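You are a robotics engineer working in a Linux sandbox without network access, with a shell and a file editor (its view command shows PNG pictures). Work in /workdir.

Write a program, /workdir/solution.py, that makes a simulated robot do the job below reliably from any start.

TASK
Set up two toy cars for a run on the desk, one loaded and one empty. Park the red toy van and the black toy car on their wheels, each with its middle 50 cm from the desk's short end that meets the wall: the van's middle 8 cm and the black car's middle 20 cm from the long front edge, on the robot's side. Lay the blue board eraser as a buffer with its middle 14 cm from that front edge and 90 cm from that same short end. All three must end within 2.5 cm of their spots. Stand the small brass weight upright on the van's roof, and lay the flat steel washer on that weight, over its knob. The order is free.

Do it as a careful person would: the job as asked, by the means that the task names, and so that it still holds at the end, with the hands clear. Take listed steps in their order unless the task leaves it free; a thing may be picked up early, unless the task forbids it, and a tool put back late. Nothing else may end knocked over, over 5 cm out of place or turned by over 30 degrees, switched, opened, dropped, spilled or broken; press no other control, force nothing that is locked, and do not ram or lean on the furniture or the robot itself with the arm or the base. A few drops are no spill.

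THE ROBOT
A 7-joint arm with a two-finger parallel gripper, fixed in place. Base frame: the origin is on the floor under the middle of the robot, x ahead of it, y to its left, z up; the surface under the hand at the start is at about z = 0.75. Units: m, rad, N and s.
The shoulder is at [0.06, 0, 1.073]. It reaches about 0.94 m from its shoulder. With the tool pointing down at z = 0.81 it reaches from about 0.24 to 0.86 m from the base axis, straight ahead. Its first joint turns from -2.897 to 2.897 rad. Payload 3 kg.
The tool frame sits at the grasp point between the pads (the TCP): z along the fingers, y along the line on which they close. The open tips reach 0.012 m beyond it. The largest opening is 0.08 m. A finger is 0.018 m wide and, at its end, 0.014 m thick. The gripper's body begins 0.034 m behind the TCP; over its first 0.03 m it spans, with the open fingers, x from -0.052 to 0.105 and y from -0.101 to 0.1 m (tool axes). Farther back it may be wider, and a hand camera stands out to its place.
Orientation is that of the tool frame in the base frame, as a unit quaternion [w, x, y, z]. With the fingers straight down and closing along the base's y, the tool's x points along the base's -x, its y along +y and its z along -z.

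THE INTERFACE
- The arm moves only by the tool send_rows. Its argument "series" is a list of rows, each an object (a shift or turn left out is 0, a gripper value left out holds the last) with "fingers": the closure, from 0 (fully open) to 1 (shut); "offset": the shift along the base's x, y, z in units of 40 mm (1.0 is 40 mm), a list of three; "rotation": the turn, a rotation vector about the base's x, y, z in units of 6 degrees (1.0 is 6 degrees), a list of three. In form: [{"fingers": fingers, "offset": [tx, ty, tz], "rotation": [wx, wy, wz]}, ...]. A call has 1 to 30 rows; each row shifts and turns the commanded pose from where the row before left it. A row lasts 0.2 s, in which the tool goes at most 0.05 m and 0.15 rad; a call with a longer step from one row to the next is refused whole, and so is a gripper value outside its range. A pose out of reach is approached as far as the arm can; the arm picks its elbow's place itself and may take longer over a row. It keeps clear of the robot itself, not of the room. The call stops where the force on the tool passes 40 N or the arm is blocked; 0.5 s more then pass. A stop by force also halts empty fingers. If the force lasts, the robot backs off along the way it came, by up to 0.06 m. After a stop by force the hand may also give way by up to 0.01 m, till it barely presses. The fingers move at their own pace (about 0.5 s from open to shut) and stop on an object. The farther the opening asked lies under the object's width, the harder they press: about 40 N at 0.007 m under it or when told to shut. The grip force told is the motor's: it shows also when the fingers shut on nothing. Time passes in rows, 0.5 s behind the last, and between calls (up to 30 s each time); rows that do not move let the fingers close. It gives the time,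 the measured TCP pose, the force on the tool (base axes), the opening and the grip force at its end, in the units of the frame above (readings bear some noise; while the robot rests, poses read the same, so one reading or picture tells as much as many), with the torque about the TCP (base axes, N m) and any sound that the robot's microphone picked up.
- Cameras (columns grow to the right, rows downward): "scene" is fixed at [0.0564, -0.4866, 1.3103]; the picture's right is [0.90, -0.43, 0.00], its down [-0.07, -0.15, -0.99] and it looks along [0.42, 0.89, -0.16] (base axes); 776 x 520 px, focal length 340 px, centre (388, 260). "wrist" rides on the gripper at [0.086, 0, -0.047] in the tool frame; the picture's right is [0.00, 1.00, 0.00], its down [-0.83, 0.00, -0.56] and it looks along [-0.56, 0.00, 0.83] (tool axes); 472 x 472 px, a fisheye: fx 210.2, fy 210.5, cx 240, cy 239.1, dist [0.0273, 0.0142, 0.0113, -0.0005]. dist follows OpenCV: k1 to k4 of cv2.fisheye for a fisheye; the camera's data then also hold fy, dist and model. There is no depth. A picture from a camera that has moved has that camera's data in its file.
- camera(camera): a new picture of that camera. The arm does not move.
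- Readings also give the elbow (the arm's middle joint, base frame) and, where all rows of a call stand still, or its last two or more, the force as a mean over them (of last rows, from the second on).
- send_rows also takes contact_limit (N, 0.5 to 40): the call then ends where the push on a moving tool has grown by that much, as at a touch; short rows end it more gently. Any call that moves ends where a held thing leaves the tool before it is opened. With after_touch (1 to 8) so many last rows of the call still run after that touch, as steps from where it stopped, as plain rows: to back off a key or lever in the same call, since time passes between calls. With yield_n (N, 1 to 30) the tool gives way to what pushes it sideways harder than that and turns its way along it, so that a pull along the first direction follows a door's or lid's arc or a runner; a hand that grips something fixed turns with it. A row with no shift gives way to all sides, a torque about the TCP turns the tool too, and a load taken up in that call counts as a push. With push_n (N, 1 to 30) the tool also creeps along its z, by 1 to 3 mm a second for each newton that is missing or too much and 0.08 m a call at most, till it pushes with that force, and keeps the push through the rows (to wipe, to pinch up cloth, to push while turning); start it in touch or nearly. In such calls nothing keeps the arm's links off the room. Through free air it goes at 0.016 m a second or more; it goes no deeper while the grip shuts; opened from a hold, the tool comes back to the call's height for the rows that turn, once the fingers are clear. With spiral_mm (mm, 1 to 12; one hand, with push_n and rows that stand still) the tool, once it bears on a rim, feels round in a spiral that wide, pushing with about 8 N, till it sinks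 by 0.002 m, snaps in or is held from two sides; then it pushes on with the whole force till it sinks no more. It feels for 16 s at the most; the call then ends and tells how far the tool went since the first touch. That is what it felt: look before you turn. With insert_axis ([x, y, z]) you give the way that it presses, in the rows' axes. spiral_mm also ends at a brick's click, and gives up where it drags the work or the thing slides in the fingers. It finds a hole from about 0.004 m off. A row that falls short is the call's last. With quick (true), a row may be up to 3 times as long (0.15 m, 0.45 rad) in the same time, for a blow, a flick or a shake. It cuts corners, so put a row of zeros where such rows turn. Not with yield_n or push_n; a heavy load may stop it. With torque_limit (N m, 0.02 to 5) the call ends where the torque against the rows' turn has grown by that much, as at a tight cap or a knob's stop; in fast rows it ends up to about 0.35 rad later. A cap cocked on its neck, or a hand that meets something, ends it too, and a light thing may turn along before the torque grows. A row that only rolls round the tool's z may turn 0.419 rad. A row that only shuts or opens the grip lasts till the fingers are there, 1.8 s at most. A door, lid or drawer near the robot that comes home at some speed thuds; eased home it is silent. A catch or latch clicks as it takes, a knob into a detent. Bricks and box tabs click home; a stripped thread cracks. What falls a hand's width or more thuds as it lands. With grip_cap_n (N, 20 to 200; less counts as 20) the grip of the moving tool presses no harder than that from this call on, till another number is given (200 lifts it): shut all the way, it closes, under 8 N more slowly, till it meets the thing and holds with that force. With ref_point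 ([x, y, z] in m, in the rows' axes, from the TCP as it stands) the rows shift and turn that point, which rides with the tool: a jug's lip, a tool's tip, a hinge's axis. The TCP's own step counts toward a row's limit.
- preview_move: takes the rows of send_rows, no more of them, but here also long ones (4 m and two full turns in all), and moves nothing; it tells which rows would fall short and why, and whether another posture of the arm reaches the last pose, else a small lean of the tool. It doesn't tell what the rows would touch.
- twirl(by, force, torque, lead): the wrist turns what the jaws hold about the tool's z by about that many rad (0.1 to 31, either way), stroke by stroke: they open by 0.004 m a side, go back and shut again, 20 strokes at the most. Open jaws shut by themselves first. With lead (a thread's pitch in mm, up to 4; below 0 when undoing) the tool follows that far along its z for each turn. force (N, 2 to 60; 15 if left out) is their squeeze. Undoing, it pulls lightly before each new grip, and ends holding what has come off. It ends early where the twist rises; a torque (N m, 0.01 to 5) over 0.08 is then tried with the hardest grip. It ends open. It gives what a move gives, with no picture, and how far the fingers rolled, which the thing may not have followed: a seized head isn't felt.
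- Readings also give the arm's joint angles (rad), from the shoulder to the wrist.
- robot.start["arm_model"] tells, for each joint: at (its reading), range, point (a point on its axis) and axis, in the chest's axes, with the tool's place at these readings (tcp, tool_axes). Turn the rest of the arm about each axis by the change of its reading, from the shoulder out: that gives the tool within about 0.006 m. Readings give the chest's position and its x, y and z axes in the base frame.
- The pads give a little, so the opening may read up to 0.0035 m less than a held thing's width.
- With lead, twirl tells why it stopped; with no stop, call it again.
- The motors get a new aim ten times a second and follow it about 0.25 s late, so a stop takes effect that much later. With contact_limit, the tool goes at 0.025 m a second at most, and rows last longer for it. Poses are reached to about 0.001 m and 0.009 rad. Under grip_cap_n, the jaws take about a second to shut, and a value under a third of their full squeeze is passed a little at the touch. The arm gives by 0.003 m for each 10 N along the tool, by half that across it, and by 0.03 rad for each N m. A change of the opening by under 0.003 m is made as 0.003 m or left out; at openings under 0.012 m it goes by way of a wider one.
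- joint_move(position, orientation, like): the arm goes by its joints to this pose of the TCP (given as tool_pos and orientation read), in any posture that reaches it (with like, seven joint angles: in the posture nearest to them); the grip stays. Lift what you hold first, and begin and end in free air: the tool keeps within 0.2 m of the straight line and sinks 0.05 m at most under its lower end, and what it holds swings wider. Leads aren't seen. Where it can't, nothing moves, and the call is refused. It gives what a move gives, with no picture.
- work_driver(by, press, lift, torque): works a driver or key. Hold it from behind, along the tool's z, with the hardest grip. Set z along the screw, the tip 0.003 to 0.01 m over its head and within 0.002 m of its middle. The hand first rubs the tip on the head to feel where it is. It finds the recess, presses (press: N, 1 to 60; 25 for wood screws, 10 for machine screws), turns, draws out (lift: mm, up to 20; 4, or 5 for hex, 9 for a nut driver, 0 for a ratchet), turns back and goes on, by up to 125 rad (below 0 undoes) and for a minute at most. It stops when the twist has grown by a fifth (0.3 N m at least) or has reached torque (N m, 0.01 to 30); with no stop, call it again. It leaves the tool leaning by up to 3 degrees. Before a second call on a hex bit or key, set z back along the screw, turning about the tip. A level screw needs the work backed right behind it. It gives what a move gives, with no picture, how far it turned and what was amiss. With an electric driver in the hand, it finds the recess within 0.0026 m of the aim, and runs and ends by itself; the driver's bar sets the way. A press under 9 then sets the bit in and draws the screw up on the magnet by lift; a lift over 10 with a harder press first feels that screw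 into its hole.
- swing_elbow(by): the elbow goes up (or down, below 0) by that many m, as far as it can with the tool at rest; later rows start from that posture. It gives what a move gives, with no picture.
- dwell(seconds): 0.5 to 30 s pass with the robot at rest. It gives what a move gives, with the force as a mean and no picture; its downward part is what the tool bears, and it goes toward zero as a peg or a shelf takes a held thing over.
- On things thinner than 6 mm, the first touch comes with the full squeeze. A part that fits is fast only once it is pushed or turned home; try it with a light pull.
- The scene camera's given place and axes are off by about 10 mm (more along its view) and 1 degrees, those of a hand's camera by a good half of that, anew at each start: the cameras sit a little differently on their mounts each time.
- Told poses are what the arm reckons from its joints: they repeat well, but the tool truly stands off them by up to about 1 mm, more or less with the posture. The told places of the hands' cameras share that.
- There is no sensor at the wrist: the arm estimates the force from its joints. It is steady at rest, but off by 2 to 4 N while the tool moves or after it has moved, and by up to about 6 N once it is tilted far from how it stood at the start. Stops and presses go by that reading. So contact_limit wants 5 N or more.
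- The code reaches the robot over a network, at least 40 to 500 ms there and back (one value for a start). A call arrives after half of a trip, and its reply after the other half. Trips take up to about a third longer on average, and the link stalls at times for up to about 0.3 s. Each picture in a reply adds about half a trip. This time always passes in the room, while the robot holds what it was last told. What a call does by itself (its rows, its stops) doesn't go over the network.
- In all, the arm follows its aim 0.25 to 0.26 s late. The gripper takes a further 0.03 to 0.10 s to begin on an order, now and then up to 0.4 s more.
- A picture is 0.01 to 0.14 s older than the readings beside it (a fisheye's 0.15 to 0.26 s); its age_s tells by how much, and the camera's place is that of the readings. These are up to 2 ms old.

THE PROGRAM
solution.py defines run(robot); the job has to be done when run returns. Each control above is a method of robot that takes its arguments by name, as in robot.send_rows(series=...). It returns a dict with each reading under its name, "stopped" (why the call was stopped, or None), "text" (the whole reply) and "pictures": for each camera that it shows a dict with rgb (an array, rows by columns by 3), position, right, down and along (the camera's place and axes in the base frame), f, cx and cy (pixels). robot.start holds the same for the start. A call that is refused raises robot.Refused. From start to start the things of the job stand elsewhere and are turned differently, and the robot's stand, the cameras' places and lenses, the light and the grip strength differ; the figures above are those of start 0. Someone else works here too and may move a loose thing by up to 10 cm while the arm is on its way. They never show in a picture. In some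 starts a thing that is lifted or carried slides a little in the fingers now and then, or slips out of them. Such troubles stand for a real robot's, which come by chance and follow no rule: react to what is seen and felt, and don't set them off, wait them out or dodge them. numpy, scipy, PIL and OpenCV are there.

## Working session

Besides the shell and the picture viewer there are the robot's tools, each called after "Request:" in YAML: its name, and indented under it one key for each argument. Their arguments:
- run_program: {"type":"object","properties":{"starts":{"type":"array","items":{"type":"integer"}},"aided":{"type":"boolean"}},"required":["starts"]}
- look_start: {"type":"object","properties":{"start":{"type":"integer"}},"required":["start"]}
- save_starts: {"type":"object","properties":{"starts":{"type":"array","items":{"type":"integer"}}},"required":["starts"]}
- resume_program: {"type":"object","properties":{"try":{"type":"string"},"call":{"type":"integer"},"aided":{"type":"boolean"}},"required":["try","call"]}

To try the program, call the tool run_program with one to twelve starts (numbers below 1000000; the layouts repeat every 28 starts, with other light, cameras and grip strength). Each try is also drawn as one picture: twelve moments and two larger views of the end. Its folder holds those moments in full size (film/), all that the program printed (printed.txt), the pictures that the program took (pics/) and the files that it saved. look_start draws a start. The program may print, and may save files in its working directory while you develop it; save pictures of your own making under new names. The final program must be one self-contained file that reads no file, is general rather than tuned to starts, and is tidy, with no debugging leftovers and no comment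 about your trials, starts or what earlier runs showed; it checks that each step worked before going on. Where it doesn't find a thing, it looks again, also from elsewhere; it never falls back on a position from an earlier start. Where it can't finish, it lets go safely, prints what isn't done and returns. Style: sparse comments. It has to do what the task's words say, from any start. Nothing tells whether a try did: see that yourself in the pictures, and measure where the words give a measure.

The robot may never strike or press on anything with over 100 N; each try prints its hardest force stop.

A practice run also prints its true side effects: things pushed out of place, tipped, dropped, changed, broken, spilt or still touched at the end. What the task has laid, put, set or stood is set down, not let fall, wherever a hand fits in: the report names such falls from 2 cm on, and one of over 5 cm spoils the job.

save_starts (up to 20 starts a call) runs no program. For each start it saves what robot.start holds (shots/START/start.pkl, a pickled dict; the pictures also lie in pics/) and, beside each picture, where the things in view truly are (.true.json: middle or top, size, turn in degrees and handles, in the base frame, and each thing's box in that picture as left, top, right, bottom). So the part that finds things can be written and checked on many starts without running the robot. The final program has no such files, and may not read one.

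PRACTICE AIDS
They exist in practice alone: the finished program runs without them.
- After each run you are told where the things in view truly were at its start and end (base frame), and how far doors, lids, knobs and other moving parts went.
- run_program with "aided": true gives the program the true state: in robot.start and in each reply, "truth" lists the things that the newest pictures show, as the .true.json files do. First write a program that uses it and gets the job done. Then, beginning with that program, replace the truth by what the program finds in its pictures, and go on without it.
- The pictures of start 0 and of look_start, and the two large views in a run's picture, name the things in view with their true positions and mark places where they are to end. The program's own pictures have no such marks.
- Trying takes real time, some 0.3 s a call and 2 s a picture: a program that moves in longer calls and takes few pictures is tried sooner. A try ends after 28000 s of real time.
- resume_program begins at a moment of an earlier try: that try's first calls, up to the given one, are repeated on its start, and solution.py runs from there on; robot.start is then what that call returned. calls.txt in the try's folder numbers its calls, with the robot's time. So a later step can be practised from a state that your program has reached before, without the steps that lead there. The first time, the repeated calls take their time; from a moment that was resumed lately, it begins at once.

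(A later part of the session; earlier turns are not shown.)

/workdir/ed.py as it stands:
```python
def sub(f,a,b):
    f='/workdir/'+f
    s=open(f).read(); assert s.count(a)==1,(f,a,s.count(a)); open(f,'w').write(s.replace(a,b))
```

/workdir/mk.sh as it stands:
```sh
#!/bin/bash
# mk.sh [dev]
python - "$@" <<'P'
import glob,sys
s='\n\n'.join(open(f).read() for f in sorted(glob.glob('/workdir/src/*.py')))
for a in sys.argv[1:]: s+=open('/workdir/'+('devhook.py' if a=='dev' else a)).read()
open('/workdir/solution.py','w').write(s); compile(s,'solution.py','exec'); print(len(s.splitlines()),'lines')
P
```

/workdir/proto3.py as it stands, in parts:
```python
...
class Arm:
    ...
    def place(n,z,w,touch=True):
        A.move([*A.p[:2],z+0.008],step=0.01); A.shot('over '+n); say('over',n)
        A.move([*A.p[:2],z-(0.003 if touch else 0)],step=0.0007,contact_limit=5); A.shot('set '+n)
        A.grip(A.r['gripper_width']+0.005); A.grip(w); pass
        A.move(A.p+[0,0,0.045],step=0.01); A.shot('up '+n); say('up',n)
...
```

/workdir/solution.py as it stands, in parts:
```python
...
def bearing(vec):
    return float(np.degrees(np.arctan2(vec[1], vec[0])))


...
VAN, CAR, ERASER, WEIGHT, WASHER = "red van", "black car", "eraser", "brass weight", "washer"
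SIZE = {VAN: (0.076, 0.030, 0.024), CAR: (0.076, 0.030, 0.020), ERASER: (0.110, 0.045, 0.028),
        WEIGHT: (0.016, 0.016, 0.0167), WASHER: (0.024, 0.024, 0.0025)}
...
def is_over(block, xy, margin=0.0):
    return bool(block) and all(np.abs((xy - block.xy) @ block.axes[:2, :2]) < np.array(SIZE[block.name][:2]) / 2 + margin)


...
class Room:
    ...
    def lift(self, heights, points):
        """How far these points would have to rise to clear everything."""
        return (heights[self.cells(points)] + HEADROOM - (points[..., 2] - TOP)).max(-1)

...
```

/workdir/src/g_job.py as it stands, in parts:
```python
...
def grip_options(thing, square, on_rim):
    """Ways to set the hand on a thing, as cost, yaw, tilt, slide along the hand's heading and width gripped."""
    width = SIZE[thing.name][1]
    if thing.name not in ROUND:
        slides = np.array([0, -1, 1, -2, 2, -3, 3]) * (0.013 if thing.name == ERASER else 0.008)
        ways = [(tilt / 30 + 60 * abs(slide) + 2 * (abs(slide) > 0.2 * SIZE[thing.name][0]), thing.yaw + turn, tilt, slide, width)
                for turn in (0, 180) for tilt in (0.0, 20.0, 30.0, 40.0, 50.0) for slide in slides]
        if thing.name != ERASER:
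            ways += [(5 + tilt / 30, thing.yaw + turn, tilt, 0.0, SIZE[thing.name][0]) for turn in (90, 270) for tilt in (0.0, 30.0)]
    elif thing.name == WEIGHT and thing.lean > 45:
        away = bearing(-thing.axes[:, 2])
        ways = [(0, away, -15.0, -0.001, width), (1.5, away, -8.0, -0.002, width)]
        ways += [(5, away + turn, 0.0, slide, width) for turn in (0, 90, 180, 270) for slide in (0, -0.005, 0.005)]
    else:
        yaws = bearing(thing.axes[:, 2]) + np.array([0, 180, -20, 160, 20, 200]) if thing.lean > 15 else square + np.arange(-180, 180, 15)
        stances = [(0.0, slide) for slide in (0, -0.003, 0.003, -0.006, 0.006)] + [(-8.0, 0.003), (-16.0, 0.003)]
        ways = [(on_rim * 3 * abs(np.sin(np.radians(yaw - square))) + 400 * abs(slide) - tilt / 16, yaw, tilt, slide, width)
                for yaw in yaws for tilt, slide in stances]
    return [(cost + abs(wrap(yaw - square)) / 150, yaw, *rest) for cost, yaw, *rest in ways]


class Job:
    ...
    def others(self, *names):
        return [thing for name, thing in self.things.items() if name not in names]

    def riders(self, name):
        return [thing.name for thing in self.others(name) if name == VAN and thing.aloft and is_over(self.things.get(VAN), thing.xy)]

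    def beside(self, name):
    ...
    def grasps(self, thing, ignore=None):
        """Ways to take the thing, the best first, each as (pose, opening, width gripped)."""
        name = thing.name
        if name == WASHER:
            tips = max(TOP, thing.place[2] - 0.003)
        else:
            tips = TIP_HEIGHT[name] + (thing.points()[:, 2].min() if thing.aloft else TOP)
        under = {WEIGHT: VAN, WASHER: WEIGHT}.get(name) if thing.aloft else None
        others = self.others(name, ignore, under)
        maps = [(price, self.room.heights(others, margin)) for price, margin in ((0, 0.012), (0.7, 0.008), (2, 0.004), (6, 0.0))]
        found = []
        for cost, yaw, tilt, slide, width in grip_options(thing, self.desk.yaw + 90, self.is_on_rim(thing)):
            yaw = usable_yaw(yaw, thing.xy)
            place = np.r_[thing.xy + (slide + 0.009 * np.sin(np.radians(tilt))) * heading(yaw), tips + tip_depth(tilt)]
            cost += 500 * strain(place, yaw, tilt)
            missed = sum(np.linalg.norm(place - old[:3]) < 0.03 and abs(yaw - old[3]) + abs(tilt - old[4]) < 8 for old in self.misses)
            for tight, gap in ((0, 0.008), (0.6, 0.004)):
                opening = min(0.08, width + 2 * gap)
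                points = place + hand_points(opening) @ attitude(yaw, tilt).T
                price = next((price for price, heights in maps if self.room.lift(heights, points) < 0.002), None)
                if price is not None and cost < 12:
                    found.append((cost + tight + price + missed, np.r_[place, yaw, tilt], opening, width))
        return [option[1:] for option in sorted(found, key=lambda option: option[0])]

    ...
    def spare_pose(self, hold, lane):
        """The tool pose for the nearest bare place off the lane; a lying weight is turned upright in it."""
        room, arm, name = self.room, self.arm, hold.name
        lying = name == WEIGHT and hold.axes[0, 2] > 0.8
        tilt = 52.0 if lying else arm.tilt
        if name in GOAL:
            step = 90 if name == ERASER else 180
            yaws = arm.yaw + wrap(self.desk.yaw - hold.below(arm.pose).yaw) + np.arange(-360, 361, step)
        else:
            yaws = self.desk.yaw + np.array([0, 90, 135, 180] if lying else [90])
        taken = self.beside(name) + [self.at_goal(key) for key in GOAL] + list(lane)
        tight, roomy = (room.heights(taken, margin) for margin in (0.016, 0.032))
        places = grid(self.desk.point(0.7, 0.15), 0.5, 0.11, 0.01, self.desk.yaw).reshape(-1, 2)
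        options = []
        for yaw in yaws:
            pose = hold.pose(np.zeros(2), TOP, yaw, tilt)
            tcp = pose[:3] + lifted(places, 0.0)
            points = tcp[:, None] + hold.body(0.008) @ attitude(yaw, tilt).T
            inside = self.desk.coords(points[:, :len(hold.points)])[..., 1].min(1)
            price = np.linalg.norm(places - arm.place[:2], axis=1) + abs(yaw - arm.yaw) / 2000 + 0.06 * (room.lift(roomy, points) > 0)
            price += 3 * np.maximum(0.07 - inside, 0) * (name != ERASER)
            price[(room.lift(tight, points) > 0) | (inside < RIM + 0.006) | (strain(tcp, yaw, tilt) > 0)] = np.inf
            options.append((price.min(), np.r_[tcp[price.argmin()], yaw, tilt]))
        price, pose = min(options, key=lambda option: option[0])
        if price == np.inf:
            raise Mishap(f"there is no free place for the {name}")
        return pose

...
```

```bash
cd /workdir && python - <<'P'
from ed import sub
f='src/g_job.py'
sub(f,'''            ways += [(5 + tilt / 30, thing.yaw + turn, tilt, 0.0, SIZE[thing.name][0]) for turn in (90, 270) for tilt in (0.0, 30.0)]
''','''            ways += [(5 + tilt / 30, thing.yaw + turn, tilt, 0.0, SIZE[thing.name][0])
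                     for turn in (90, 270) for tilt in (0.0, 30.0)]
''')
sub(f,'''        yaws = bearing(thing.axes[:, 2]) + np.array([0, 180, -20, 160, 20, 200]) if thing.lean > 15 else square + np.arange(-180, 180, 15)
''','''        yaws = square + np.arange(-180, 180, 15)
        if thing.lean > 15:
            yaws = bearing(thing.axes[:, 2]) + np.array([0, 180, -20, 160, 20, 200])
''')
sub(f,'''        return [thing.name for thing in self.others(name) if name == VAN and thing.aloft and is_over(self.things.get(VAN), thing.xy)]
''','''        van = self.things.get(VAN) if name == VAN else None
        return [thing.name for thing in self.others(name) if thing.aloft and is_over(van, thing.xy)]
''')
sub(f,'''            missed = sum(np.linalg.norm(place - old[:3]) < 0.03 and abs(yaw - old[3]) + abs(tilt - old[4]) < 8 for old in self.misses)
''','''            missed = sum(np.linalg.norm(place - old[:3]) < 0.03 and abs(yaw - old[3]) + abs(tilt - old[4]) < 8
                         for old in self.misses)
''')
sub(f,'''            price = np.linalg.norm(places - arm.place[:2], axis=1) + abs(yaw - arm.yaw) / 2000 + 0.06 * (room.lift(roomy, points) > 0)
            price += 3 * np''','''            price = np.linalg.norm(places - arm.place[:2], axis=1) + abs(yaw - arm.yaw) / 2000
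            price += 0.06 * (room.lift(roomy, points) > 0) + 3 * np''')
P
./mk.sh && cp solution.py good_028.py
```

```text
1314 lines
```

Request:
run_program:
  starts: [28015,29053,30090,31128,32165,33203,34242,35279,36299,37334]

```text
start 28015: the program ran to its end; ended at 757 s after 341 calls; force stops 0; side effects: none; picture: runs/028_start28015/film.png
truly, at the start (base frame, m): red toy van middle [0.646, 0.123, 0.764], turned 45.0 degrees; oak desk middle [0.752, 0.278, 0.375], turned 45.0 degrees; black toy car middle [0.792, 0.247, 0.762], turned -17.0 degrees; board eraser middle [0.357, 0.347, 0.764], turned 45.0 degrees; twenty gram weight middle [0.518, 0.054, 0.758], turned 18.0 degrees; washer middle [0.67, -0.067, 0.751], turned -164.0 degrees; red van front left wheel middle [0.656, 0.147, 0.756], turned to 0.0 degrees (shut 0.0, open 360.0); soft measuring tape middle [0.811, -0.168, 0.757], its own corners [[0.785, -0.189, 0.751], [1.014, -0.372, 0.75], [1.026, -0.362, 0.75], [0.785, -0.189, 0.767]], 57% lying open
truly, at the end (base frame, m): red toy van middle [0.248, 0.359, 0.764], turned -45.0 degrees; oak desk middle [0.752, 0.278, 0.375], turned 45.0 degrees; black toy car middle [0.334, 0.444, 0.762], turned -45.0 degrees; board eraser middle [0.574, 0.119, 0.764], turned 45.0 degrees; twenty gram weight middle [0.24, 0.367, 0.782], turned 19.0 degrees; washer middle [0.239, 0.367, 0.785], turned -119.0 degrees; black car front right wheel middle [0.343, 0.42, 0.756], turned to -0.1 degrees (shut 0.0, open 360.0); microphone head middle [0.54, 0.405, 0.87], turned to -0.0 degrees (shut 0.0, open 35.0); kit leaflet middle [0.443, 0.528, 0.751], its own corners [[0.453, 0.437, 0.75], [0.531, 0.508, 0.751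], [0.432, 0.618, 0.75], [0.354, 0.547, 0.75]], 100% lying open; desk microphone middle [0.54, 0.405, 0.8], turned 45.0 degrees; open bead bag middle [0.3, 0.747, 0.759]; top right desk drawer middle [0.472, 0.338, 0.614], slid to 0.0 (shut 0.0, open 0.4); pen middle [0.489, 0.675, 0.765], turned 48.0 degrees
truly, parts that move: red van front left wheel turns from 0 (shut) to 360 (open) degrees: 0 at the start, -1829.4 to 0 on the way, -1829.4 at the end; top left desk drawer slides from 0 (shut) to 400 (open) mm: 0 at the start, 0 to 0 on the way, 0 at the end; microphone head turns from 0 (shut) to 35 (open) degrees: -0 at the start, -0 to -0 on the way, -0 at the end; phone home key slides from 0 (shut) to 2 (open) mm: -0 at the start, -0 to -0 on the way, -0 at the end; monitor screen turns from 0 (shut) to 15 (open) degrees: -0 at the start, -0 to -0 on the way, -0 at the end; microphone mute key slides from 0 (shut) to 2 (open) mm: -0 at the start, -0 to -0 on the way, -0 at the end; top right desk drawer slides from 0 (shut) to 400 (open) mm: 0 at the start, 0 to 0 on the way, 0 at the end; monitor power key slides from 0 (shut) to 2 (open) mm: -0 at the start, -0 to -0 on the way, -0 at the end
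brass weight: it slipped from the fingers
washer: it slipped from the fingers
Done.

start 29053: the program ran to its end; ended at 622 s after 273 calls; force stops 0; side effects: black car tipped; picture: runs/028_start29053/film.png
truly, at the start (base frame, m): red toy van middle [0.593, 0.251, 0.764], turned 45.0 degrees; oak desk middle [0.717, 0.384, 0.375], turned 45.0 degrees; black toy car middle [0.757, 0.354, 0.762], turned -17.0 degrees; board eraser middle [0.35, 0.289, 0.764], turned 45.0 degrees; twenty gram weight middle [0.45, 0.298, 0.758], turned -34.0 degrees; washer middle [0.598, 0.045, 0.751], turned -23.0 degrees; portable drive middle [0.671, 0.335, 0.761], turned 124.0 degrees; microphone mute key middle [0.504, 0.511, 0.925], slid to -0.0 (shut 0.0, open 0.002); soft measuring tape middle [0.776, -0.062, 0.757], its own corners [[0.75, -0.083, 0.751], [0.978, -0.266, 0.75], [0.991, -0.256, 0.75], [0.75, -0.083, 0.767]], 57% lying open; blue toy car middle [0.614, 0.42, 0.762], turned -56.0 degrees; microphone head middle [0.504, 0.511, 0.87], turned to -0.0 degrees (shut 0.0, open 35.0)
truly, at the end (base frame, m): red toy van middle [0.214, 0.467, 0.764], turned -45.0 degrees; oak desk middle [0.717, 0.384, 0.375], turned 45.0 degrees; black toy car middle [0.297, 0.542, 0.762], turned -45.0 degrees; board eraser middle [0.539, 0.226, 0.764], turned 45.0 degrees; twenty gram weight middle [0.206, 0.478, 0.782], turned -35.0 degrees; washer middle [0.205, 0.479, 0.785], turned -22.0 degrees; black car rear left wheel middle [0.28, 0.558, 0.774], turned to 20.8 degrees (shut 0.0, open 360.0); black car front left wheel middle [0.313, 0.525, 0.774], turned to 180.5 degrees (shut 0.0, open 360.0); microphone mute key middle [0.504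, 0.511, 0.925], slid to -0.0 (shut 0.0, open 0.002); microphone head middle [0.504, 0.511, 0.87], turned to -0.0 degrees (shut 0.0, open 35.0); kit leaflet middle [0.407, 0.634, 0.751], its own corners [[0.418, 0.543, 0.75], [0.496, 0.614, 0.751], [0.397, 0.724, 0.75], [0.319, 0.653, 0.75]], 100% lying open; desk microphone middle [0.504, 0.511, 0.8], turned 45.0 degrees; phone home key middle [0.397, 0.751, 0.761], slid to -0.0 (shut 0.0, open 0.002); open bead bag middle [0.264, 0.853, 0.759]; top right desk drawer middle [0.437, 0.444, 0.614], slid to 0.0 (shut 0.0, open 0.4); pen middle [0.453, 0.781, 0.765], turned 48.0 degrees
truly, parts that move: microphone mute key slides from 0 (shut) to 2 (open) mm: -0 at the start, -0 to -0 on the way, -0 at the end; microphone head turns from 0 (shut) to 35 (open) degrees: -0 at the start, -0 to -0 on the way, -0 at the end; top left desk drawer slides from 0 (shut) to 400 (open) mm: 0 at the start, 0 to 0 on the way, 0 at the end; phone home key slides from 0 (shut) to 2 (open) mm: -0 at the start, -0 to -0 on the way, -0 at the end; monitor screen turns from 0 (shut) to 15 (open) degrees: -0 at the start, -0 to -0 on the way, -0 at the end; top right desk drawer slides from 0 (shut) to 400 (open) mm: 0 at the start, 0 to 0 on the way, 0 at the end; red van rear left wheel turns from 0 (shut) to 360 (open) degrees: 0 at the start, -1.1 to 0 on the way, -0.9 at the end; red van front left wheel turns from 0 (shut) to 360 (open) degrees: 0 at the start, -0.7 to 0 on the way, -0.5 at the end
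black car: it slipped from the fingers
black car: it slipped from the fingers
black car: it slipped from the fingers
Done.

start 30090: the program ran to its end; ended at 469 s after 214 calls; force stops 1, the hardest at 40 N; side effects: none; picture: runs/028_start30090/film.png
truly, at the start (base frame, m): red toy van middle [0.474, 0.095, 0.764], turned 45.0 degrees; oak desk middle [0.681, 0.349, 0.375], turned 45.0 degrees; black toy car middle [0.721, 0.318, 0.762], turned -17.0 degrees; board eraser middle [0.473, 0.269, 0.764], turned 45.0 degrees; twenty gram weight middle [0.297, 0.393, 0.758], turned -64.0 degrees; washer middle [0.368, 0.206, 0.751], turned 128.0 degrees; microphone mute key middle [0.469, 0.476, 0.925], slid to -0.0 (shut 0.0, open 0.002); microphone head middle [0.469, 0.476, 0.87], turned to -0.0 degrees (shut 0.0, open 35.0); desk microphone middle [0.469, 0.476, 0.8], turned 45.0 degrees; blue toy car middle [0.578, 0.384, 0.762], turned -56.0 degrees; portable drive middle [0.636, 0.3, 0.761], turned 124.0 degrees; white bottle cap middle [0.583, 0.513, 0.76], turned 45.0 degrees; kit leaflet middle [0.372, 0.598, 0.751], its own corners [[0.383, 0.508, 0.75], [0.461, 0.578, 0.751], [0.362, 0.688, 0.75], [0.284, 0.618, 0.75]], 100% lying open; top right desk drawer middle [0.402, 0.408, 0.614], slid to 0.0 (shut 0.0, open 0.4); microphone cord middle [0.547, 0.61, 0.781]; paper scrap middle [0.592, 0.592, 0.751], its own corners [[0.573, 0.561, 0.751], [0.628, 0.586, 0.751], [0.611, 0.622, 0.751], [0.556, 0.597, 0.75]], 100% lying open
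truly, at the end (base frame, m): red toy van middle [0.178, 0.431, 0.764], turned -45.0 degrees; oak desk middle [0.681, 0.349, 0.375], turned 45.0 degrees; black toy car middle [0.264, 0.516, 0.762], turned -44.0 degrees; board eraser middle [0.504, 0.19, 0.764], turned 45.0 degrees; twenty gram weight middle [0.169, 0.439, 0.782], turned -64.0 degrees; washer middle [0.168, 0.438, 0.785], turned 24.0 degrees; black car front right wheel middle [0.274, 0.492, 0.756], turned to -2.5 degrees (shut 0.0, open 360.0); microphone head middle [0.469, 0.476, 0.87], turned to -0.0 degrees (shut 0.0, open 35.0); kit leaflet middle [0.372, 0.598, 0.751], its own corners [[0.383, 0.508, 0.75], [0.461, 0.578, 0.751], [0.362, 0.688, 0.75], [0.284, 0.618, 0.75]], 100% lying open; desk microphone middle [0.469, 0.476, 0.8], turned 45.0 degrees; phone home key middle [0.362, 0.716, 0.761], slid to -0.0 (shut 0.0, open 0.002); open bead bag middle [0.229, 0.818, 0.759]; top right desk drawer middle [0.402, 0.408, 0.614], slid to 0.0 (shut 0.0, open 0.4); pen middle [0.418, 0.746, 0.765], turned 48.0 degrees
truly, parts that move: microphone mute key slides from 0 (shut) to 2 (open) mm: -0 at the start, -0 to -0 on the way, -0 at the end; microphone head turns from 0 (shut) to 35 (open) degrees: -0 at the start, -0 to -0 on the way, -0 at the end; top right desk drawer slides from 0 (shut) to 400 (open) mm: 0 at the start, 0 to 0 on the way, 0 at the end; phone home key slides from 0 (shut) to 2 (open) mm: -0 at the start, -0 to -0 on the way, -0 at the end; top left desk drawer slides from 0 (shut) to 400 (open) mm: 0 at the start, 0 to 0 on the way, 0 at the end; monitor screen turns from 0 (shut) to 15 (open) degrees: -0 at the start, -0 to -0 on the way, -0 at the end; red van front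 left wheel turns from 0 (shut) to 360 (open) degrees: -0.9 at the start, -6.5 to -0.9 on the way, -5.2 at the end; red van rear left wheel turns from 0 (shut) to 360 (open) degrees: -0.9 at the start, -5.6 to -0.9 on the way, -4.9 at the end
Done.

start 31128: the program ran to its end; ended at 581 s after 291 calls; force stops 0; side effects: none; picture: runs/028_start31128/film.png
truly, at the start (base frame, m): red toy van middle [0.561, 0.212, 0.764], turned 45.0 degrees; oak desk middle [0.752, 0.42, 0.375], turned 45.0 degrees; black toy car middle [0.792, 0.389, 0.762], turned -17.0 degrees; board eraser middle [0.379, 0.468, 0.764], turned 45.0 degrees; twenty gram weight middle [0.376, 0.362, 0.758], turned -49.0 degrees; microphone head middle [0.54, 0.547, 0.87], turned to -0.0 degrees (shut 0.0, open 35.0); kit leaflet middle [0.443, 0.669, 0.751], its own corners [[0.453, 0.579, 0.75], [0.531, 0.649, 0.751], [0.432, 0.759, 0.75], [0.354, 0.689, 0.75]], 100% lying open
truly, at the end (base frame, m): red toy van middle [0.246, 0.504, 0.764], turned -44.0 degrees; oak desk middle [0.752, 0.42, 0.375], turned 45.0 degrees; black toy car middle [0.334, 0.587, 0.762], turned -46.0 degrees; board eraser middle [0.572, 0.26, 0.764], turned 45.0 degrees; twenty gram weight middle [0.236, 0.512, 0.782], turned -56.0 degrees; washer middle [0.236, 0.513, 0.785], turned 146.0 degrees; black car front right wheel middle [0.344, 0.563, 0.756], turned to -0.4 degrees (shut 0.0, open 360.0); microphone head middle [0.54, 0.547, 0.87], turned to -0.0 degrees (shut 0.0, open 35.0); kit leaflet middle [0.443, 0.669, 0.751], its own corners [[0.453, 0.579, 0.75], [0.531, 0.649, 0.751], [0.432, 0.759, 0.75], [0.354, 0.689, 0.75]], 100% lying open; desk microphone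 middle [0.54, 0.547, 0.8], turned 45.0 degrees; phone home key middle [0.433, 0.786, 0.761], slid to -0.0 (shut 0.0, open 0.002); open bead bag middle [0.3, 0.889, 0.759]; top right desk drawer middle [0.472, 0.479, 0.614], slid to 0.0 (shut 0.0, open 0.4); pen middle [0.489, 0.817, 0.765], turned 48.0 degrees
truly, parts that move: microphone head turns from 0 (shut) to 35 (open) degrees: -0 at the start, -0 to -0 on the way, -0 at the end; microphone mute key slides from 0 (shut) to 2 (open) mm: -0 at the start, -0 to -0 on the way, -0 at the end; red van rear left wheel turns from 0 (shut) to 360 (open) degrees: 0 at the start, -3149.3 to 0 on the way, -3143.1 at the end; top left desk drawer slides from 0 (shut) to 400 (open) mm: 0 at the start, 0 to 0 on the way, 0 at the end; top right desk drawer slides from 0 (shut) to 400 (open) mm: 0 at the start, 0 to 0 on the way, 0 at the end; phone home key slides from 0 (shut) to 2 (open) mm: -0 at the start, -0 to -0 on the way, -0 at the end; monitor screen turns from 0 (shut) to 15 (open) degrees: -0 at the start, -0 to -0 on the way, -0 at the end; red van front left wheel turns from 0 (shut) to 360 (open) degrees: 0 at the start, -1688.5 to 0 on the way, -1682.2 at the end
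brass weight: the brass weight has moved
brass weight: it slipped from the fingers
Done.

start 32165: the program ran to its end; ended at 627 s after 293 calls; force stops 1, the hardest at 40 N; side effects: none; picture: runs/028_start32165/film.png
truly, at the start (base frame, m): red toy van middle [0.533, 0.119, 0.764], turned 45.0 degrees; oak desk middle [0.752, 0.349, 0.375], turned 45.0 degrees; black toy car middle [0.792, 0.318, 0.762], turned -17.0 degrees; board eraser middle [0.479, 0.316, 0.764], turned 45.0 degrees; twenty gram weight middle [0.561, 0.092, 0.758], turned 78.0 degrees; washer middle [0.491, 0.22, 0.751], turned 137.0 degrees; microphone mute key middle [0.54, 0.476, 0.925], slid to -0.0 (shut 0.0, open 0.002); microphone head middle [0.54, 0.476, 0.87], turned to -0.0 degrees (shut 0.0, open 35.0); desk microphone middle [0.54, 0.476, 0.8], turned 45.0 degrees; blue toy car middle [0.649, 0.384, 0.762], turned -56.0 degrees; portable drive middle [0.707, 0.3, 0.761], turned 124.0 degrees
truly, at the end (base frame, m): red toy van middle [0.249, 0.43, 0.764], turned -46.0 degrees; oak desk middle [0.752, 0.349, 0.375], turned 45.0 degrees; black toy car middle [0.335, 0.515, 0.762], turned -44.0 degrees; twenty gram weight middle [0.24, 0.441, 0.782], turned 68.0 degrees; washer middle [0.241, 0.44, 0.785], turned -173.0 degrees; microphone mute key middle [0.54, 0.476, 0.925], slid to -0.0 (shut 0.0, open 0.002); microphone head middle [0.54, 0.476, 0.87], turned to -0.0 degrees (shut 0.0, open 35.0); kit leaflet middle [0.443, 0.598, 0.751], its own corners [[0.453, 0.508, 0.75], [0.531, 0.578, 0.751], [0.432, 0.688, 0.75], [0.354, 0.618, 0.75]], 100% lying open; desk microphone middle [0.54, 0.476, 0.8], turned 45.0 degrees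; phone home key middle [0.433, 0.716, 0.761], slid to -0.0 (shut 0.0, open 0.002); open bead bag middle [0.3, 0.818, 0.759]; top right desk drawer middle [0.472, 0.408, 0.614], slid to 0.0 (shut 0.0, open 0.4); pen middle [0.489, 0.746, 0.765], turned 48.0 degrees
truly, parts that move: microphone mute key slides from 0 (shut) to 2 (open) mm: -0 at the start, -0 to -0 on the way, -0 at the end; microphone head turns from 0 (shut) to 35 (open) degrees: -0 at the start, -0 to -0 on the way, -0 at the end; phone home key slides from 0 (shut) to 2 (open) mm: -0 at the start, -0 to -0 on the way, -0 at the end; top left desk drawer slides from 0 (shut) to 400 (open) mm: 0 at the start, 0 to 0 on the way, 0 at the end; monitor screen turns from 0 (shut) to 15 (open) degrees: -0 at the start, -0 to -0 on the way, -0 at the end; top right desk drawer slides from 0 (shut) to 400 (open) mm: 0 at the start, 0 to 0 on the way, 0 at the end; red van front left wheel turns from 0 (shut) to 360 (open) degrees: 0 at the start, -3836.9 to 0 on the way, -3836.9 at the end; red van rear left wheel turns from 0 (shut) to 360 (open) degrees: 0 at the start, -8.7 to 2.4 on the way, -8.7 at the end
black car: the arm was stopped
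brass weight: it slipped from the fingers
brass weight: it slipped from the fingers
Done.

start 33203: the program ran to its end; ended at 613 s after 282 calls; force stops 0; side effects: none; picture: runs/028_start33203/film.png
truly, at the start (base frame, m): red toy van middle [0.578, 0.172, 0.764], turned 45.0 degrees; oak desk middle [0.752, 0.349, 0.375], turned 45.0 degrees; black toy car middle [0.792, 0.318, 0.762], turned -17.0 degrees; board eraser middle [0.448, 0.317, 0.764], turned 45.0 degrees; twenty gram weight middle [0.566, 0.292, 0.758], turned 119.0 degrees; washer middle [0.544, 0.058, 0.751], turned 118.0 degrees
truly, at the end (base frame, m): red toy van middle [0.249, 0.431, 0.764], turned -45.0 degrees; oak desk middle [0.752, 0.349, 0.375], turned 45.0 degrees; black toy car middle [0.335, 0.515, 0.762], turned -45.0 degrees; board eraser middle [0.574, 0.188, 0.764], turned 45.0 degrees; twenty gram weight middle [0.24, 0.438, 0.782], turned 119.0 degrees; washer middle [0.239, 0.438, 0.785], turned 119.0 degrees; microphone head middle [0.54, 0.476, 0.87], turned to -0.0 degrees (shut 0.0, open 35.0); kit leaflet middle [0.443, 0.598, 0.751], its own corners [[0.453, 0.508, 0.75], [0.531, 0.578, 0.751], [0.432, 0.688, 0.75], [0.354, 0.618, 0.75]], 100% lying open; desk microphone middle [0.54, 0.476, 0.8], turned 45.0 degrees; phone home key middle [0.433, 0.716, 0.761], slid to -0.0 (shut 0.0, open 0.002); open bead bag middle [0.3, 0.818, 0.759]; top right desk drawer middle [0.472, 0.408, 0.614], slid to 0.0 (shut 0.0, open 0.4); pen middle [0.489, 0.746, 0.765], turned 48.0 degrees
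truly, parts that move: microphone mute key slides from 0 (shut) to 2 (open) mm: -0 at the start, -0 to -0 on the way, -0 at the end; microphone head turns from 0 (shut) to 35 (open) degrees: -0 at the start, -0 to -0 on the way, -0 at the end; blue car front right wheel turns from 0 (shut) to 360 (open) degrees: 2.1 at the start, 2.1 to 2.1 on the way, 2.1 at the end; top left desk drawer slides from 0 (shut) to 400 (open) mm: 0 at the start, 0 to 0 on the way, 0 at the end; phone home key slides from 0 (shut) to 2 (open) mm: -0 at the start, -0 to -0 on the way, -0 at the end; monitor screen turns from 0 (shut) to 15 (open) degrees: -0 at the start, -0 to -0 on the way, -0 at the end; top right desk drawer slides from 0 (shut) to 400 (open) mm: 0 at the start, 0 to 0 on the way, 0 at the end; red van rear left wheel turns from 0 (shut) to 360 (open) degrees: 0 at the start, -8.6 to 0 on the way, -8.6 at the end
Done.

start 34242: the program ran to its end; ended at 534 s after 241 calls; force stops 0; side effects: none; picture: runs/028_start34242/film.png
truly, at the start (base frame, m): red toy van middle [0.552, 0.177, 0.764], turned 45.0 degrees; oak desk middle [0.681, 0.349, 0.375], turned 45.0 degrees; black toy car middle [0.721, 0.318, 0.762], turned -17.0 degrees; board eraser middle [0.442, 0.272, 0.764], turned 45.0 degrees; twenty gram weight middle [0.345, 0.42, 0.758], turned -140.0 degrees; washer middle [0.58, 0.057, 0.751], turned -160.0 degrees; soft measuring tape middle [0.741, -0.097, 0.757], its own corners [[0.715, -0.118, 0.751], [0.943, -0.302, 0.75], [0.956, -0.292, 0.75], [0.714, -0.118, 0.767]], 57% lying open
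truly, at the end (base frame, m): red toy van middle [0.176, 0.432, 0.764], turned -45.0 degrees; oak desk middle [0.681, 0.349, 0.375], turned 45.0 degrees; black toy car middle [0.262, 0.516, 0.762], turned -45.0 degrees; board eraser middle [0.501, 0.19, 0.764], turned 45.0 degrees; twenty gram weight middle [0.168, 0.44, 0.782], turned -142.0 degrees; washer middle [0.167, 0.44, 0.785], turned -160.0 degrees; black car front right wheel middle [0.272, 0.492, 0.756], turned to -4.0 degrees (shut 0.0, open 360.0); microphone mute key middle [0.469, 0.476, 0.925], slid to -0.0 (shut 0.0, open 0.002); microphone head middle [0.469, 0.476, 0.87], turned to -0.0 degrees (shut 0.0, open 35.0); kit leaflet middle [0.372, 0.598, 0.751], its own corners [[0.382, 0.508, 0.75], [0.46, 0.578, 0.751], [0.361, 0.688, 0.75], [0.283, 0.618, 0.75]], 100% lying open; desk microphone middle [0.469, 0.476, 0.8], turned 45.0 degrees; phone home key middle [0.362, 0.716, 0.761], slid to -0.0 (shut 0.0, open 0.002); open bead bag middle [0.229, 0.818, 0.759]; top right desk drawer middle [0.401, 0.408, 0.614], slid to 0.0 (shut 0.0, open 0.4); pen middle [0.418, 0.746, 0.765], turned 48.0 degrees
truly, parts that move: microphone mute key slides from 0 (shut) to 2 (open) mm: -0 at the start, -0 to -0 on the way, -0 at the end; microphone head turns from 0 (shut) to 35 (open) degrees: -0 at the start, -0 to -0 on the way, -0 at the end; phone home key slides from 0 (shut) to 2 (open) mm: -0 at the start, -0 to -0 on the way, -0 at the end; top left desk drawer slides from 0 (shut) to 400 (open) mm: 0 at the start, 0 to 0 on the way, 0 at the end; monitor screen turns from 0 (shut) to 15 (open) degrees: -0 at the start, -0 to -0 on the way, -0 at the end; top right desk drawer slides from 0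 (shut) to 400 (open) mm: 0 at the start, 0 to 0 on the way, 0 at the end; red van rear left wheel turns from 0 (shut) to 360 (open) degrees: 0 at the start, -5 to 0 on the way, -3.7 at the end; monitor power key slides from 0 (shut) to 2 (open) mm: -0 at the start, -0 to -0 on the way, -0 at the end
eraser: the eraser has moved
Done.

start 35279: the program ran to its end; ended at 524 s after 245 calls; force stops 0; side effects: none; picture: runs/028_start35279/film.png
truly, at the start (base frame, m): red toy van middle [0.531, 0.087, 0.764], turned 45.0 degrees; oak desk middle [0.717, 0.313, 0.375], turned 45.0 degrees; black toy car middle [0.757, 0.283, 0.762], turned -17.0 degrees; board eraser middle [0.371, 0.39, 0.764], turned 45.0 degrees; twenty gram weight middle [0.466, 0.279, 0.758], turned -139.0 degrees; washer middle [0.522, 0.256, 0.751], turned 81.0 degrees; microphone mute key middle [0.504, 0.44, 0.925], slid to -0.0 (shut 0.0, open 0.002); microphone head middle [0.504, 0.44, 0.87], turned to -0.0 degrees (shut 0.0, open 35.0); kit leaflet middle [0.407, 0.563, 0.751], its own corners [[0.418, 0.473, 0.75], [0.496, 0.543, 0.751], [0.397, 0.653, 0.75], [0.319, 0.583, 0.75]], 100% lying open; desk microphone middle [0.504, 0.44, 0.8], turned 45.0 degrees
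truly, at the end (base frame, m): red toy van middle [0.216, 0.395, 0.764], turned -45.0 degrees; oak desk middle [0.717, 0.313, 0.375], turned 45.0 degrees; black toy car middle [0.301, 0.478, 0.762], turned -45.0 degrees; board eraser middle [0.54, 0.152, 0.764], turned 44.0 degrees; twenty gram weight middle [0.207, 0.402, 0.782], turned -139.0 degrees; washer middle [0.206, 0.4, 0.785], turned 88.0 degrees; microphone mute key middle [0.504, 0.44, 0.925], slid to -0.0 (shut 0.0, open 0.002); microphone head middle [0.504, 0.44, 0.87], turned to -0.0 degrees (shut 0.0, open 35.0); kit leaflet middle [0.407, 0.563, 0.751], its own corners [[0.418, 0.473, 0.75], [0.496, 0.543, 0.751], [0.397, 0.653, 0.75], [0.319, 0.583, 0.75]], 100% lying open; desk microphone middle [0.504, 0.44, 0.8], turned 45.0 degrees; phone home key middle [0.398, 0.68, 0.761], slid to -0.0 (shut 0.0, open 0.002); open bead bag middle [0.265, 0.782, 0.759]; top right desk drawer middle [0.437, 0.373, 0.614], slid to 0.0 (shut 0.0, open 0.4); pen middle [0.453, 0.711, 0.765], turned 48.0 degrees
truly, parts that move: microphone mute key slides from 0 (shut) to 2 (open) mm: -0 at the start, -0 to -0 on the way, -0 at the end; microphone head turns from 0 (shut) to 35 (open) degrees: -0 at the start, -0 to -0 on the way, -0 at the end; phone home key slides from 0 (shut) to 2 (open) mm: -0 at the start, -0 to -0 on the way, -0 at the end; top left desk drawer slides from 0 (shut) to 400 (open) mm: 0 at the start, 0 to 0 on the way, 0 at the end; monitor screen turns from 0 (shut) to 15 (open) degrees: -0 at the start, -0 to -0 on the way, -0 at the end; top right desk drawer slides from 0 (shut) to 400 (open) mm: 0 at the start, 0 to 0 on the way, 0 at the end; red van front left wheel turns from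 0 (shut) to 360 (open) degrees: 0 at the start, -0.4 to 0.3 on the way, -0.4 at the end; red van rear left wheel turns from 0 (shut) to 360 (open) degrees: 0 at the start, -0.4 to 0.4 on the way, -0.4 at the end
eraser: the eraser has moved
Done.

start 36299: the program ran to its end; ended at 537 s after 245 calls; force stops 0; side effects: none; picture: runs/028_start36299/film.png
truly, at the start (base frame, m): red toy van middle [0.599, 0.153, 0.764], turned 45.0 degrees; oak desk middle [0.787, 0.384, 0.375], turned 45.0 degrees; black toy car middle [0.827, 0.353, 0.762], turned -17.0 degrees; board eraser middle [0.403, 0.379, 0.764], turned 45.0 degrees; twenty gram weight middle [0.414, 0.266, 0.758], turned -94.0 degrees; washer middle [0.637, 0.061, 0.751], turned -157.0 degrees; microphone mute key middle [0.575, 0.511, 0.925], slid to -0.0 (shut 0.0, open 0.002); microphone head middle [0.575, 0.511, 0.87], turned to -0.0 degrees (shut 0.0, open 35.0); desk microphone middle [0.575, 0.511, 0.8], turned 45.0 degrees; blue toy car middle [0.685, 0.42, 0.762], turned -56.0 degrees; portable drive middle [0.742, 0.335, 0.761], turned 124.0 degrees
truly, at the end (base frame, m): red toy van middle [0.284, 0.468, 0.764], turned -45.0 degrees; oak desk middle [0.787, 0.384, 0.375], turned 45.0 degrees; black toy car middle [0.37, 0.553, 0.762], turned -45.0 degrees; board eraser middle [0.608, 0.226, 0.764], turned 45.0 degrees; twenty gram weight middle [0.274, 0.475, 0.782], turned -93.0 degrees; washer middle [0.273, 0.476, 0.785], turned -156.0 degrees; microphone head middle [0.575, 0.511, 0.87], turned to -0.0 degrees (shut 0.0, open 35.0); kit leaflet middle [0.478, 0.633, 0.751], its own corners [[0.489, 0.543, 0.75], [0.567, 0.614, 0.751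], [0.468, 0.724, 0.75], [0.39, 0.653, 0.75]], 100% lying open; desk microphone middle [0.575, 0.511, 0.8], turned 45.0 degrees; phone home key middle [0.468, 0.751, 0.761], slid to -0.0 (shut 0.0, open 0.002); open bead bag middle [0.335, 0.853, 0.759]; top right desk drawer middle [0.508, 0.444, 0.614], slid to 0.0 (shut 0.0, open 0.4); pen middle [0.524, 0.781, 0.765], turned 48.0 degrees
truly, parts that move: microphone mute key slides from 0 (shut) to 2 (open) mm: -0 at the start, -0 to -0 on the way, -0 at the end; microphone head turns from 0 (shut) to 35 (open) degrees: -0 at the start, -0 to -0 on the way, -0 at the end; top left desk drawer slides from 0 (shut) to 400 (open) mm: 0 at the start, 0 to 0 on the way, 0 at the end; phone home key slides from 0 (shut) to 2 (open) mm: -0 at the start, -0 to -0 on the way, -0 at the end; monitor screen turns from 0 (shut) to 15 (open) degrees: -0 at the start, -0 to -0 on the way, -0 at the end; top right desk drawer slides from 0 (shut) to 400 (open) mm: 0 at the start, 0 to 0 on the way, 0 at the end; red van front left wheel turns from 0 (shut) to 360 (open) degrees: 0 at the start, -3.5 to 0 on the way, -3.4 at the end; red van rear left wheel turns from 0 (shut) to 360 (open) degrees: 0 at the start, -2.9 to 0 on the way, -2.9 at the end
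eraser: the eraser has moved
Done.

start 37334: the program ran to its end; ended at 563 s after 243 calls; force stops 0; side effects: none; picture: runs/028_start37334/film.png
truly, at the start (base frame, m): red toy van middle [0.636, 0.266, 0.764], turned 45.0 degrees; oak desk middle [0.752, 0.42, 0.375], turned 45.0 degrees; black toy car middle [0.817, 0.392, 0.762], turned -17.0 degrees; board eraser middle [0.536, 0.361, 0.764], turned 45.0 degrees; twenty gram weight middle [0.321, 0.47, 0.758], turned 45.0 degrees; washer middle [0.548, 0.134, 0.751], turned -15.0 degrees
truly, at the end (base frame, m): red toy van middle [0.247, 0.503, 0.764], turned -45.0 degrees; oak desk middle [0.752, 0.42, 0.375], turned 45.0 degrees; black toy car middle [0.335, 0.586, 0.762], turned -45.0 degrees; board eraser middle [0.573, 0.26, 0.764], turned 44.0 degrees; twenty gram weight middle [0.239, 0.51, 0.782], turned 59.0 degrees; washer middle [0.239, 0.51, 0.785], turned -16.0 degrees; black car front right wheel middle [0.344, 0.562, 0.756], turned to -1.5 degrees (shut 0.0, open 360.0); microphone mute key middle [0.54, 0.547, 0.925], slid to -0.0 (shut 0.0, open 0.002); microphone head middle [0.54, 0.547, 0.87], turned to -0.0 degrees (shut 0.0, open 35.0); kit leaflet middle [0.443, 0.669, 0.751], its own corners [[0.453, 0.579, 0.75], [0.531, 0.649, 0.751], [0.432, 0.759, 0.75], [0.354, 0.689, 0.75]], 100% lying open; desk microphone middle [0.54, 0.547, 0.8], turned 45.0 degrees; phone home key middle [0.433, 0.786, 0.761], slid to -0.0 (shut 0.0, open 0.002); open bead bag middle [0.3, 0.889, 0.759]; top right desk drawer middle [0.472, 0.479, 0.614], slid to 0.0 (shut 0.0, open 0.4); pen middle [0.489, 0.817, 0.765], turned 48.0 degrees
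truly, parts that move: microphone mute key slides from 0 (shut) to 2 (open) mm: -0 at the start, -0 to -0 on the way, -0 at the end; microphone head turns from 0 (shut) to 35 (open) degrees: -0 at the start, -0 to -0 on the way, -0 at the end; phone home key slides from 0 (shut) to 2 (open) mm: -0 at the start, -0 to -0 on the way, -0 at the end; top right desk drawer slides from 0 (shut) to 400 (open) mm: 0 at the start, 0 to 0 on the way, 0 at the end; top left desk drawer slides from 0 (shut) to 400 (open) mm: 0 at the start, 0 to 0 on the way, 0 at the end; red van rear left wheel turns from 0 (shut) to 360 (open) degrees: 0 at the start, -12.9 to 0.1 on the way, -12.9 at the end; monitor power key slides from 0 (shut) to 2 (open) mm: -0 at the start, -0 to -0 on the way, -0 at the end; red van rear right wheel turns from 0 (shut) to 360 (open) degrees: 0 at the start, -13.2 to 0.4 on the way, -13 at the end
Done.
```

```bash
cd /workdir && cat tmp/v2.py; for r in 30090 32165; do echo == $r; grep -n -i "stop\|force" runs/028_start$r/calls.txt | head; done; head -5 runs/028_start30090/calls.txt; ls runs/028_start30090; cat runs/028_start30090/printed.txt
```

```text
import sys,glob,cv2,numpy as np
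sys.path.insert(0,'.')
from dev import sheet
fs=sorted(glob.glob('runs/%s/pics/*wrist.png'%sys.argv[1]))
calls=[l.split()[0] for l in open('runs/%s/calls.txt'%sys.argv[1]) if l.strip().endswith('camera')]
off=len(fs)-len(calls)
ims=[]
for c,f in zip(calls,fs[off:]):
    if int(sys.argv[2])<=int(c)<=int(sys.argv[3]):
        im=cv2.resize(cv2.imread(f),(330,330),interpolation=cv2.INTER_AREA); cv2.putText(im,c,(5,20),0,0.7,(0,255,0),2); ims.append(im)
sheet(ims,4)
== 30090
== 32165
1 1.3 s send_rows
2 6.4 s send_rows
3 6.6 s camera
4 7.9 s send_rows
5 9.8 s send_rows
calls.txt
film
film.png
pics
printed.txt
solution.py
Done.
```

View /workdir/runs/028_start29053/film.png

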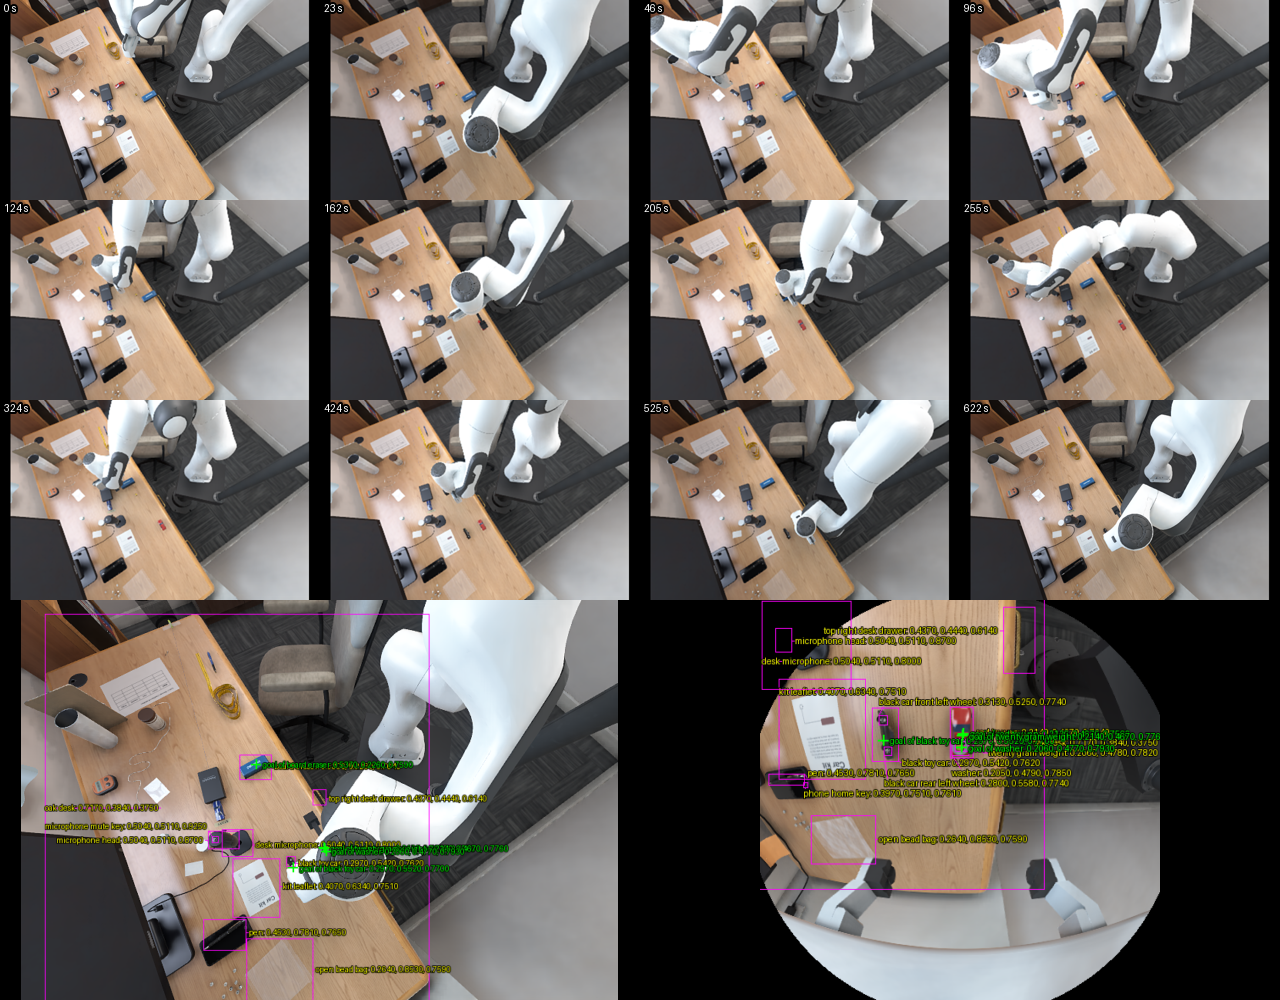

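```bash
cd /workdir && grep camera runs/028_start29053/calls.txt | awk '{printf "%s(%s) ",$1,$2}'; python tmp/v2.py 028_start29053 105 200
```

```text
4(7.9) 8(12.7) 11(17.6) 14(21.6) 17(29.1) 20(36.6) 23(41.6) 26(46.8) 29(50.6) 32(54.5) 35(60.6) 39(65.8) 43(70.6) 46(102.7) 50(109.2) 53(114.5) 71(159.0) 75(167.3) 78(173.6) 82(181.8) 87(190.2) 90(195.3) 106(232.6) 110(239.2) 115(249.4) 118(255.2) 133(286.6) 136(293.8) 140(302.6) 143(307.7) 159(350.8) 162(359.7) 166(368.4) 170(377.0) 185(406.2) 188(413.8) 192(420.7) 195(425.5) 211(461.2) 215(469.0) 220(477.8) 236(525.3) 246(541.7) 248(545.9) 250(552.8) 255(569.8) 259(579.7) 263(592.3) 266(598.9) 268(603.1) 270(610.0) 
```

View /workdir/tmp/w.png

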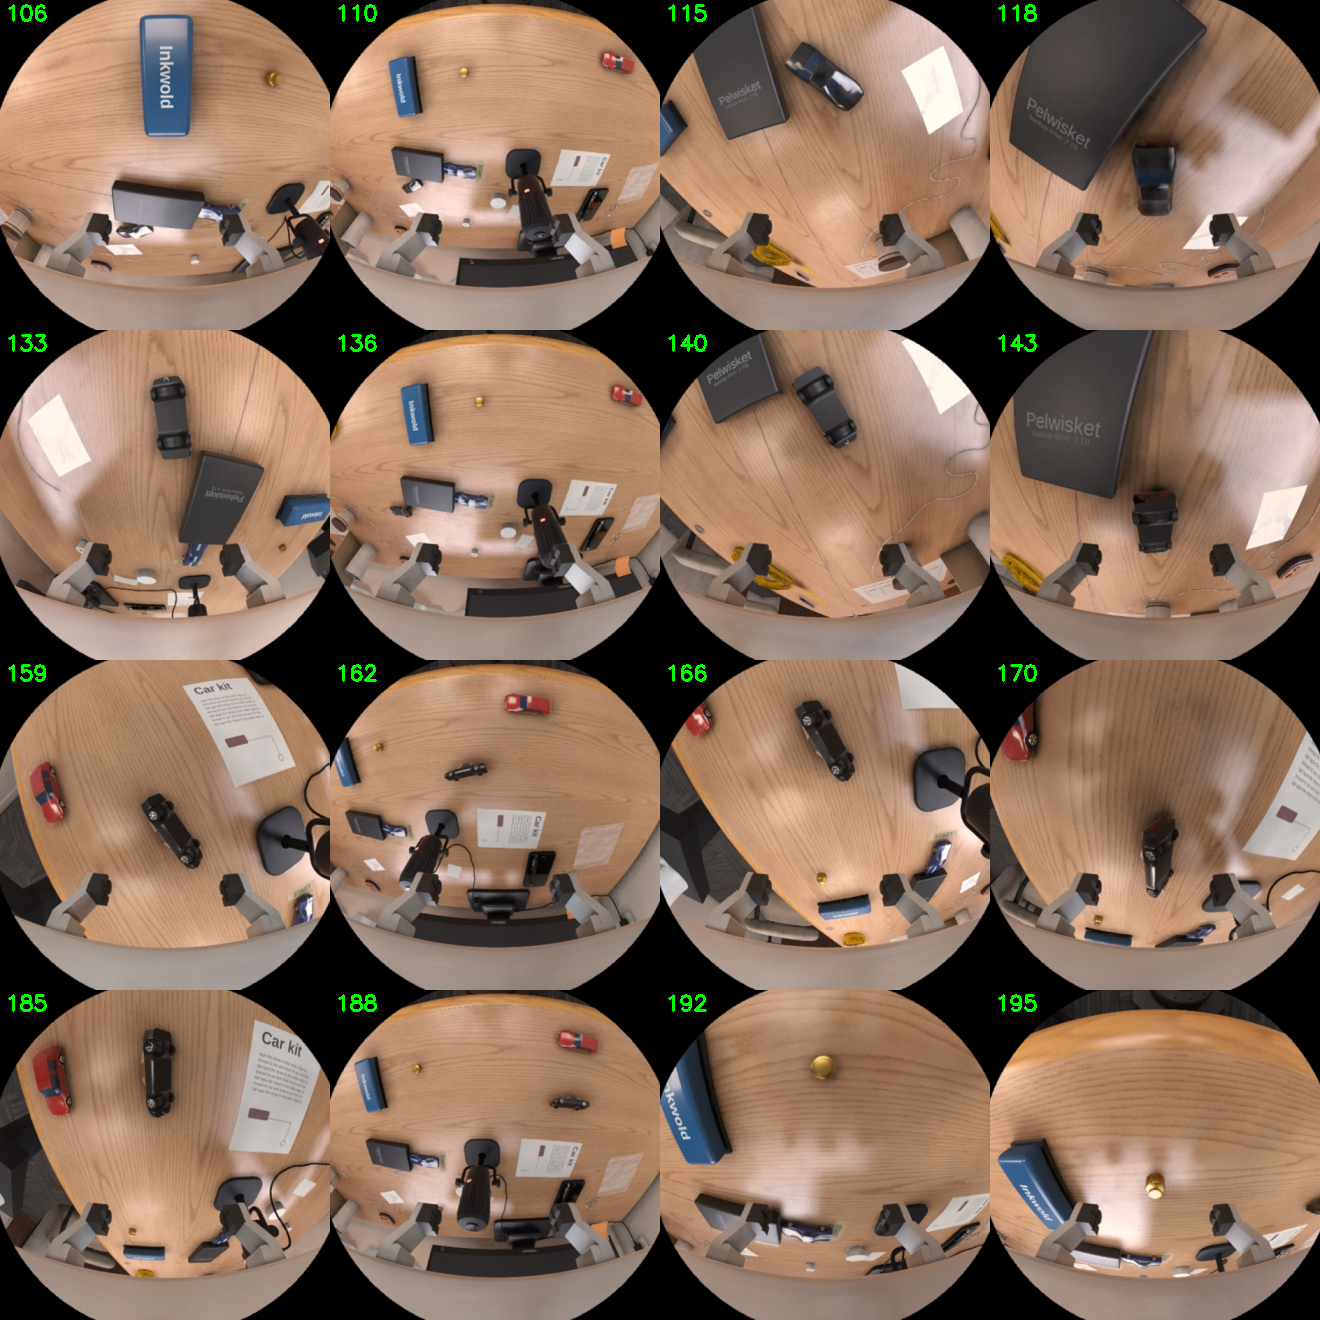

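```bash
cd /workdir && ./mk.sh dev; sed -n 118,134p runs/028_start29053/calls.txt | tr '\n' ';'
```

```text
1400 lines
118 255.2 s camera;119 257.6 s send_rows;120 259.2 s send_rows;121 260.4 s send_rows;122 261.6 s send_rows;123 263.8 s send_rows;124 266.0 s send_rows;125 267.8 s send_rows;126 271.3 s send_rows;127 272.9 s send_rows;128 274.5 s send_rows;129 276.5 s send_rows;130 278.2 s send_rows;131 279.7 s send_rows;132 286.3 s send_rows;133 286.6 s camera;134 289.7 s send_rows;
```

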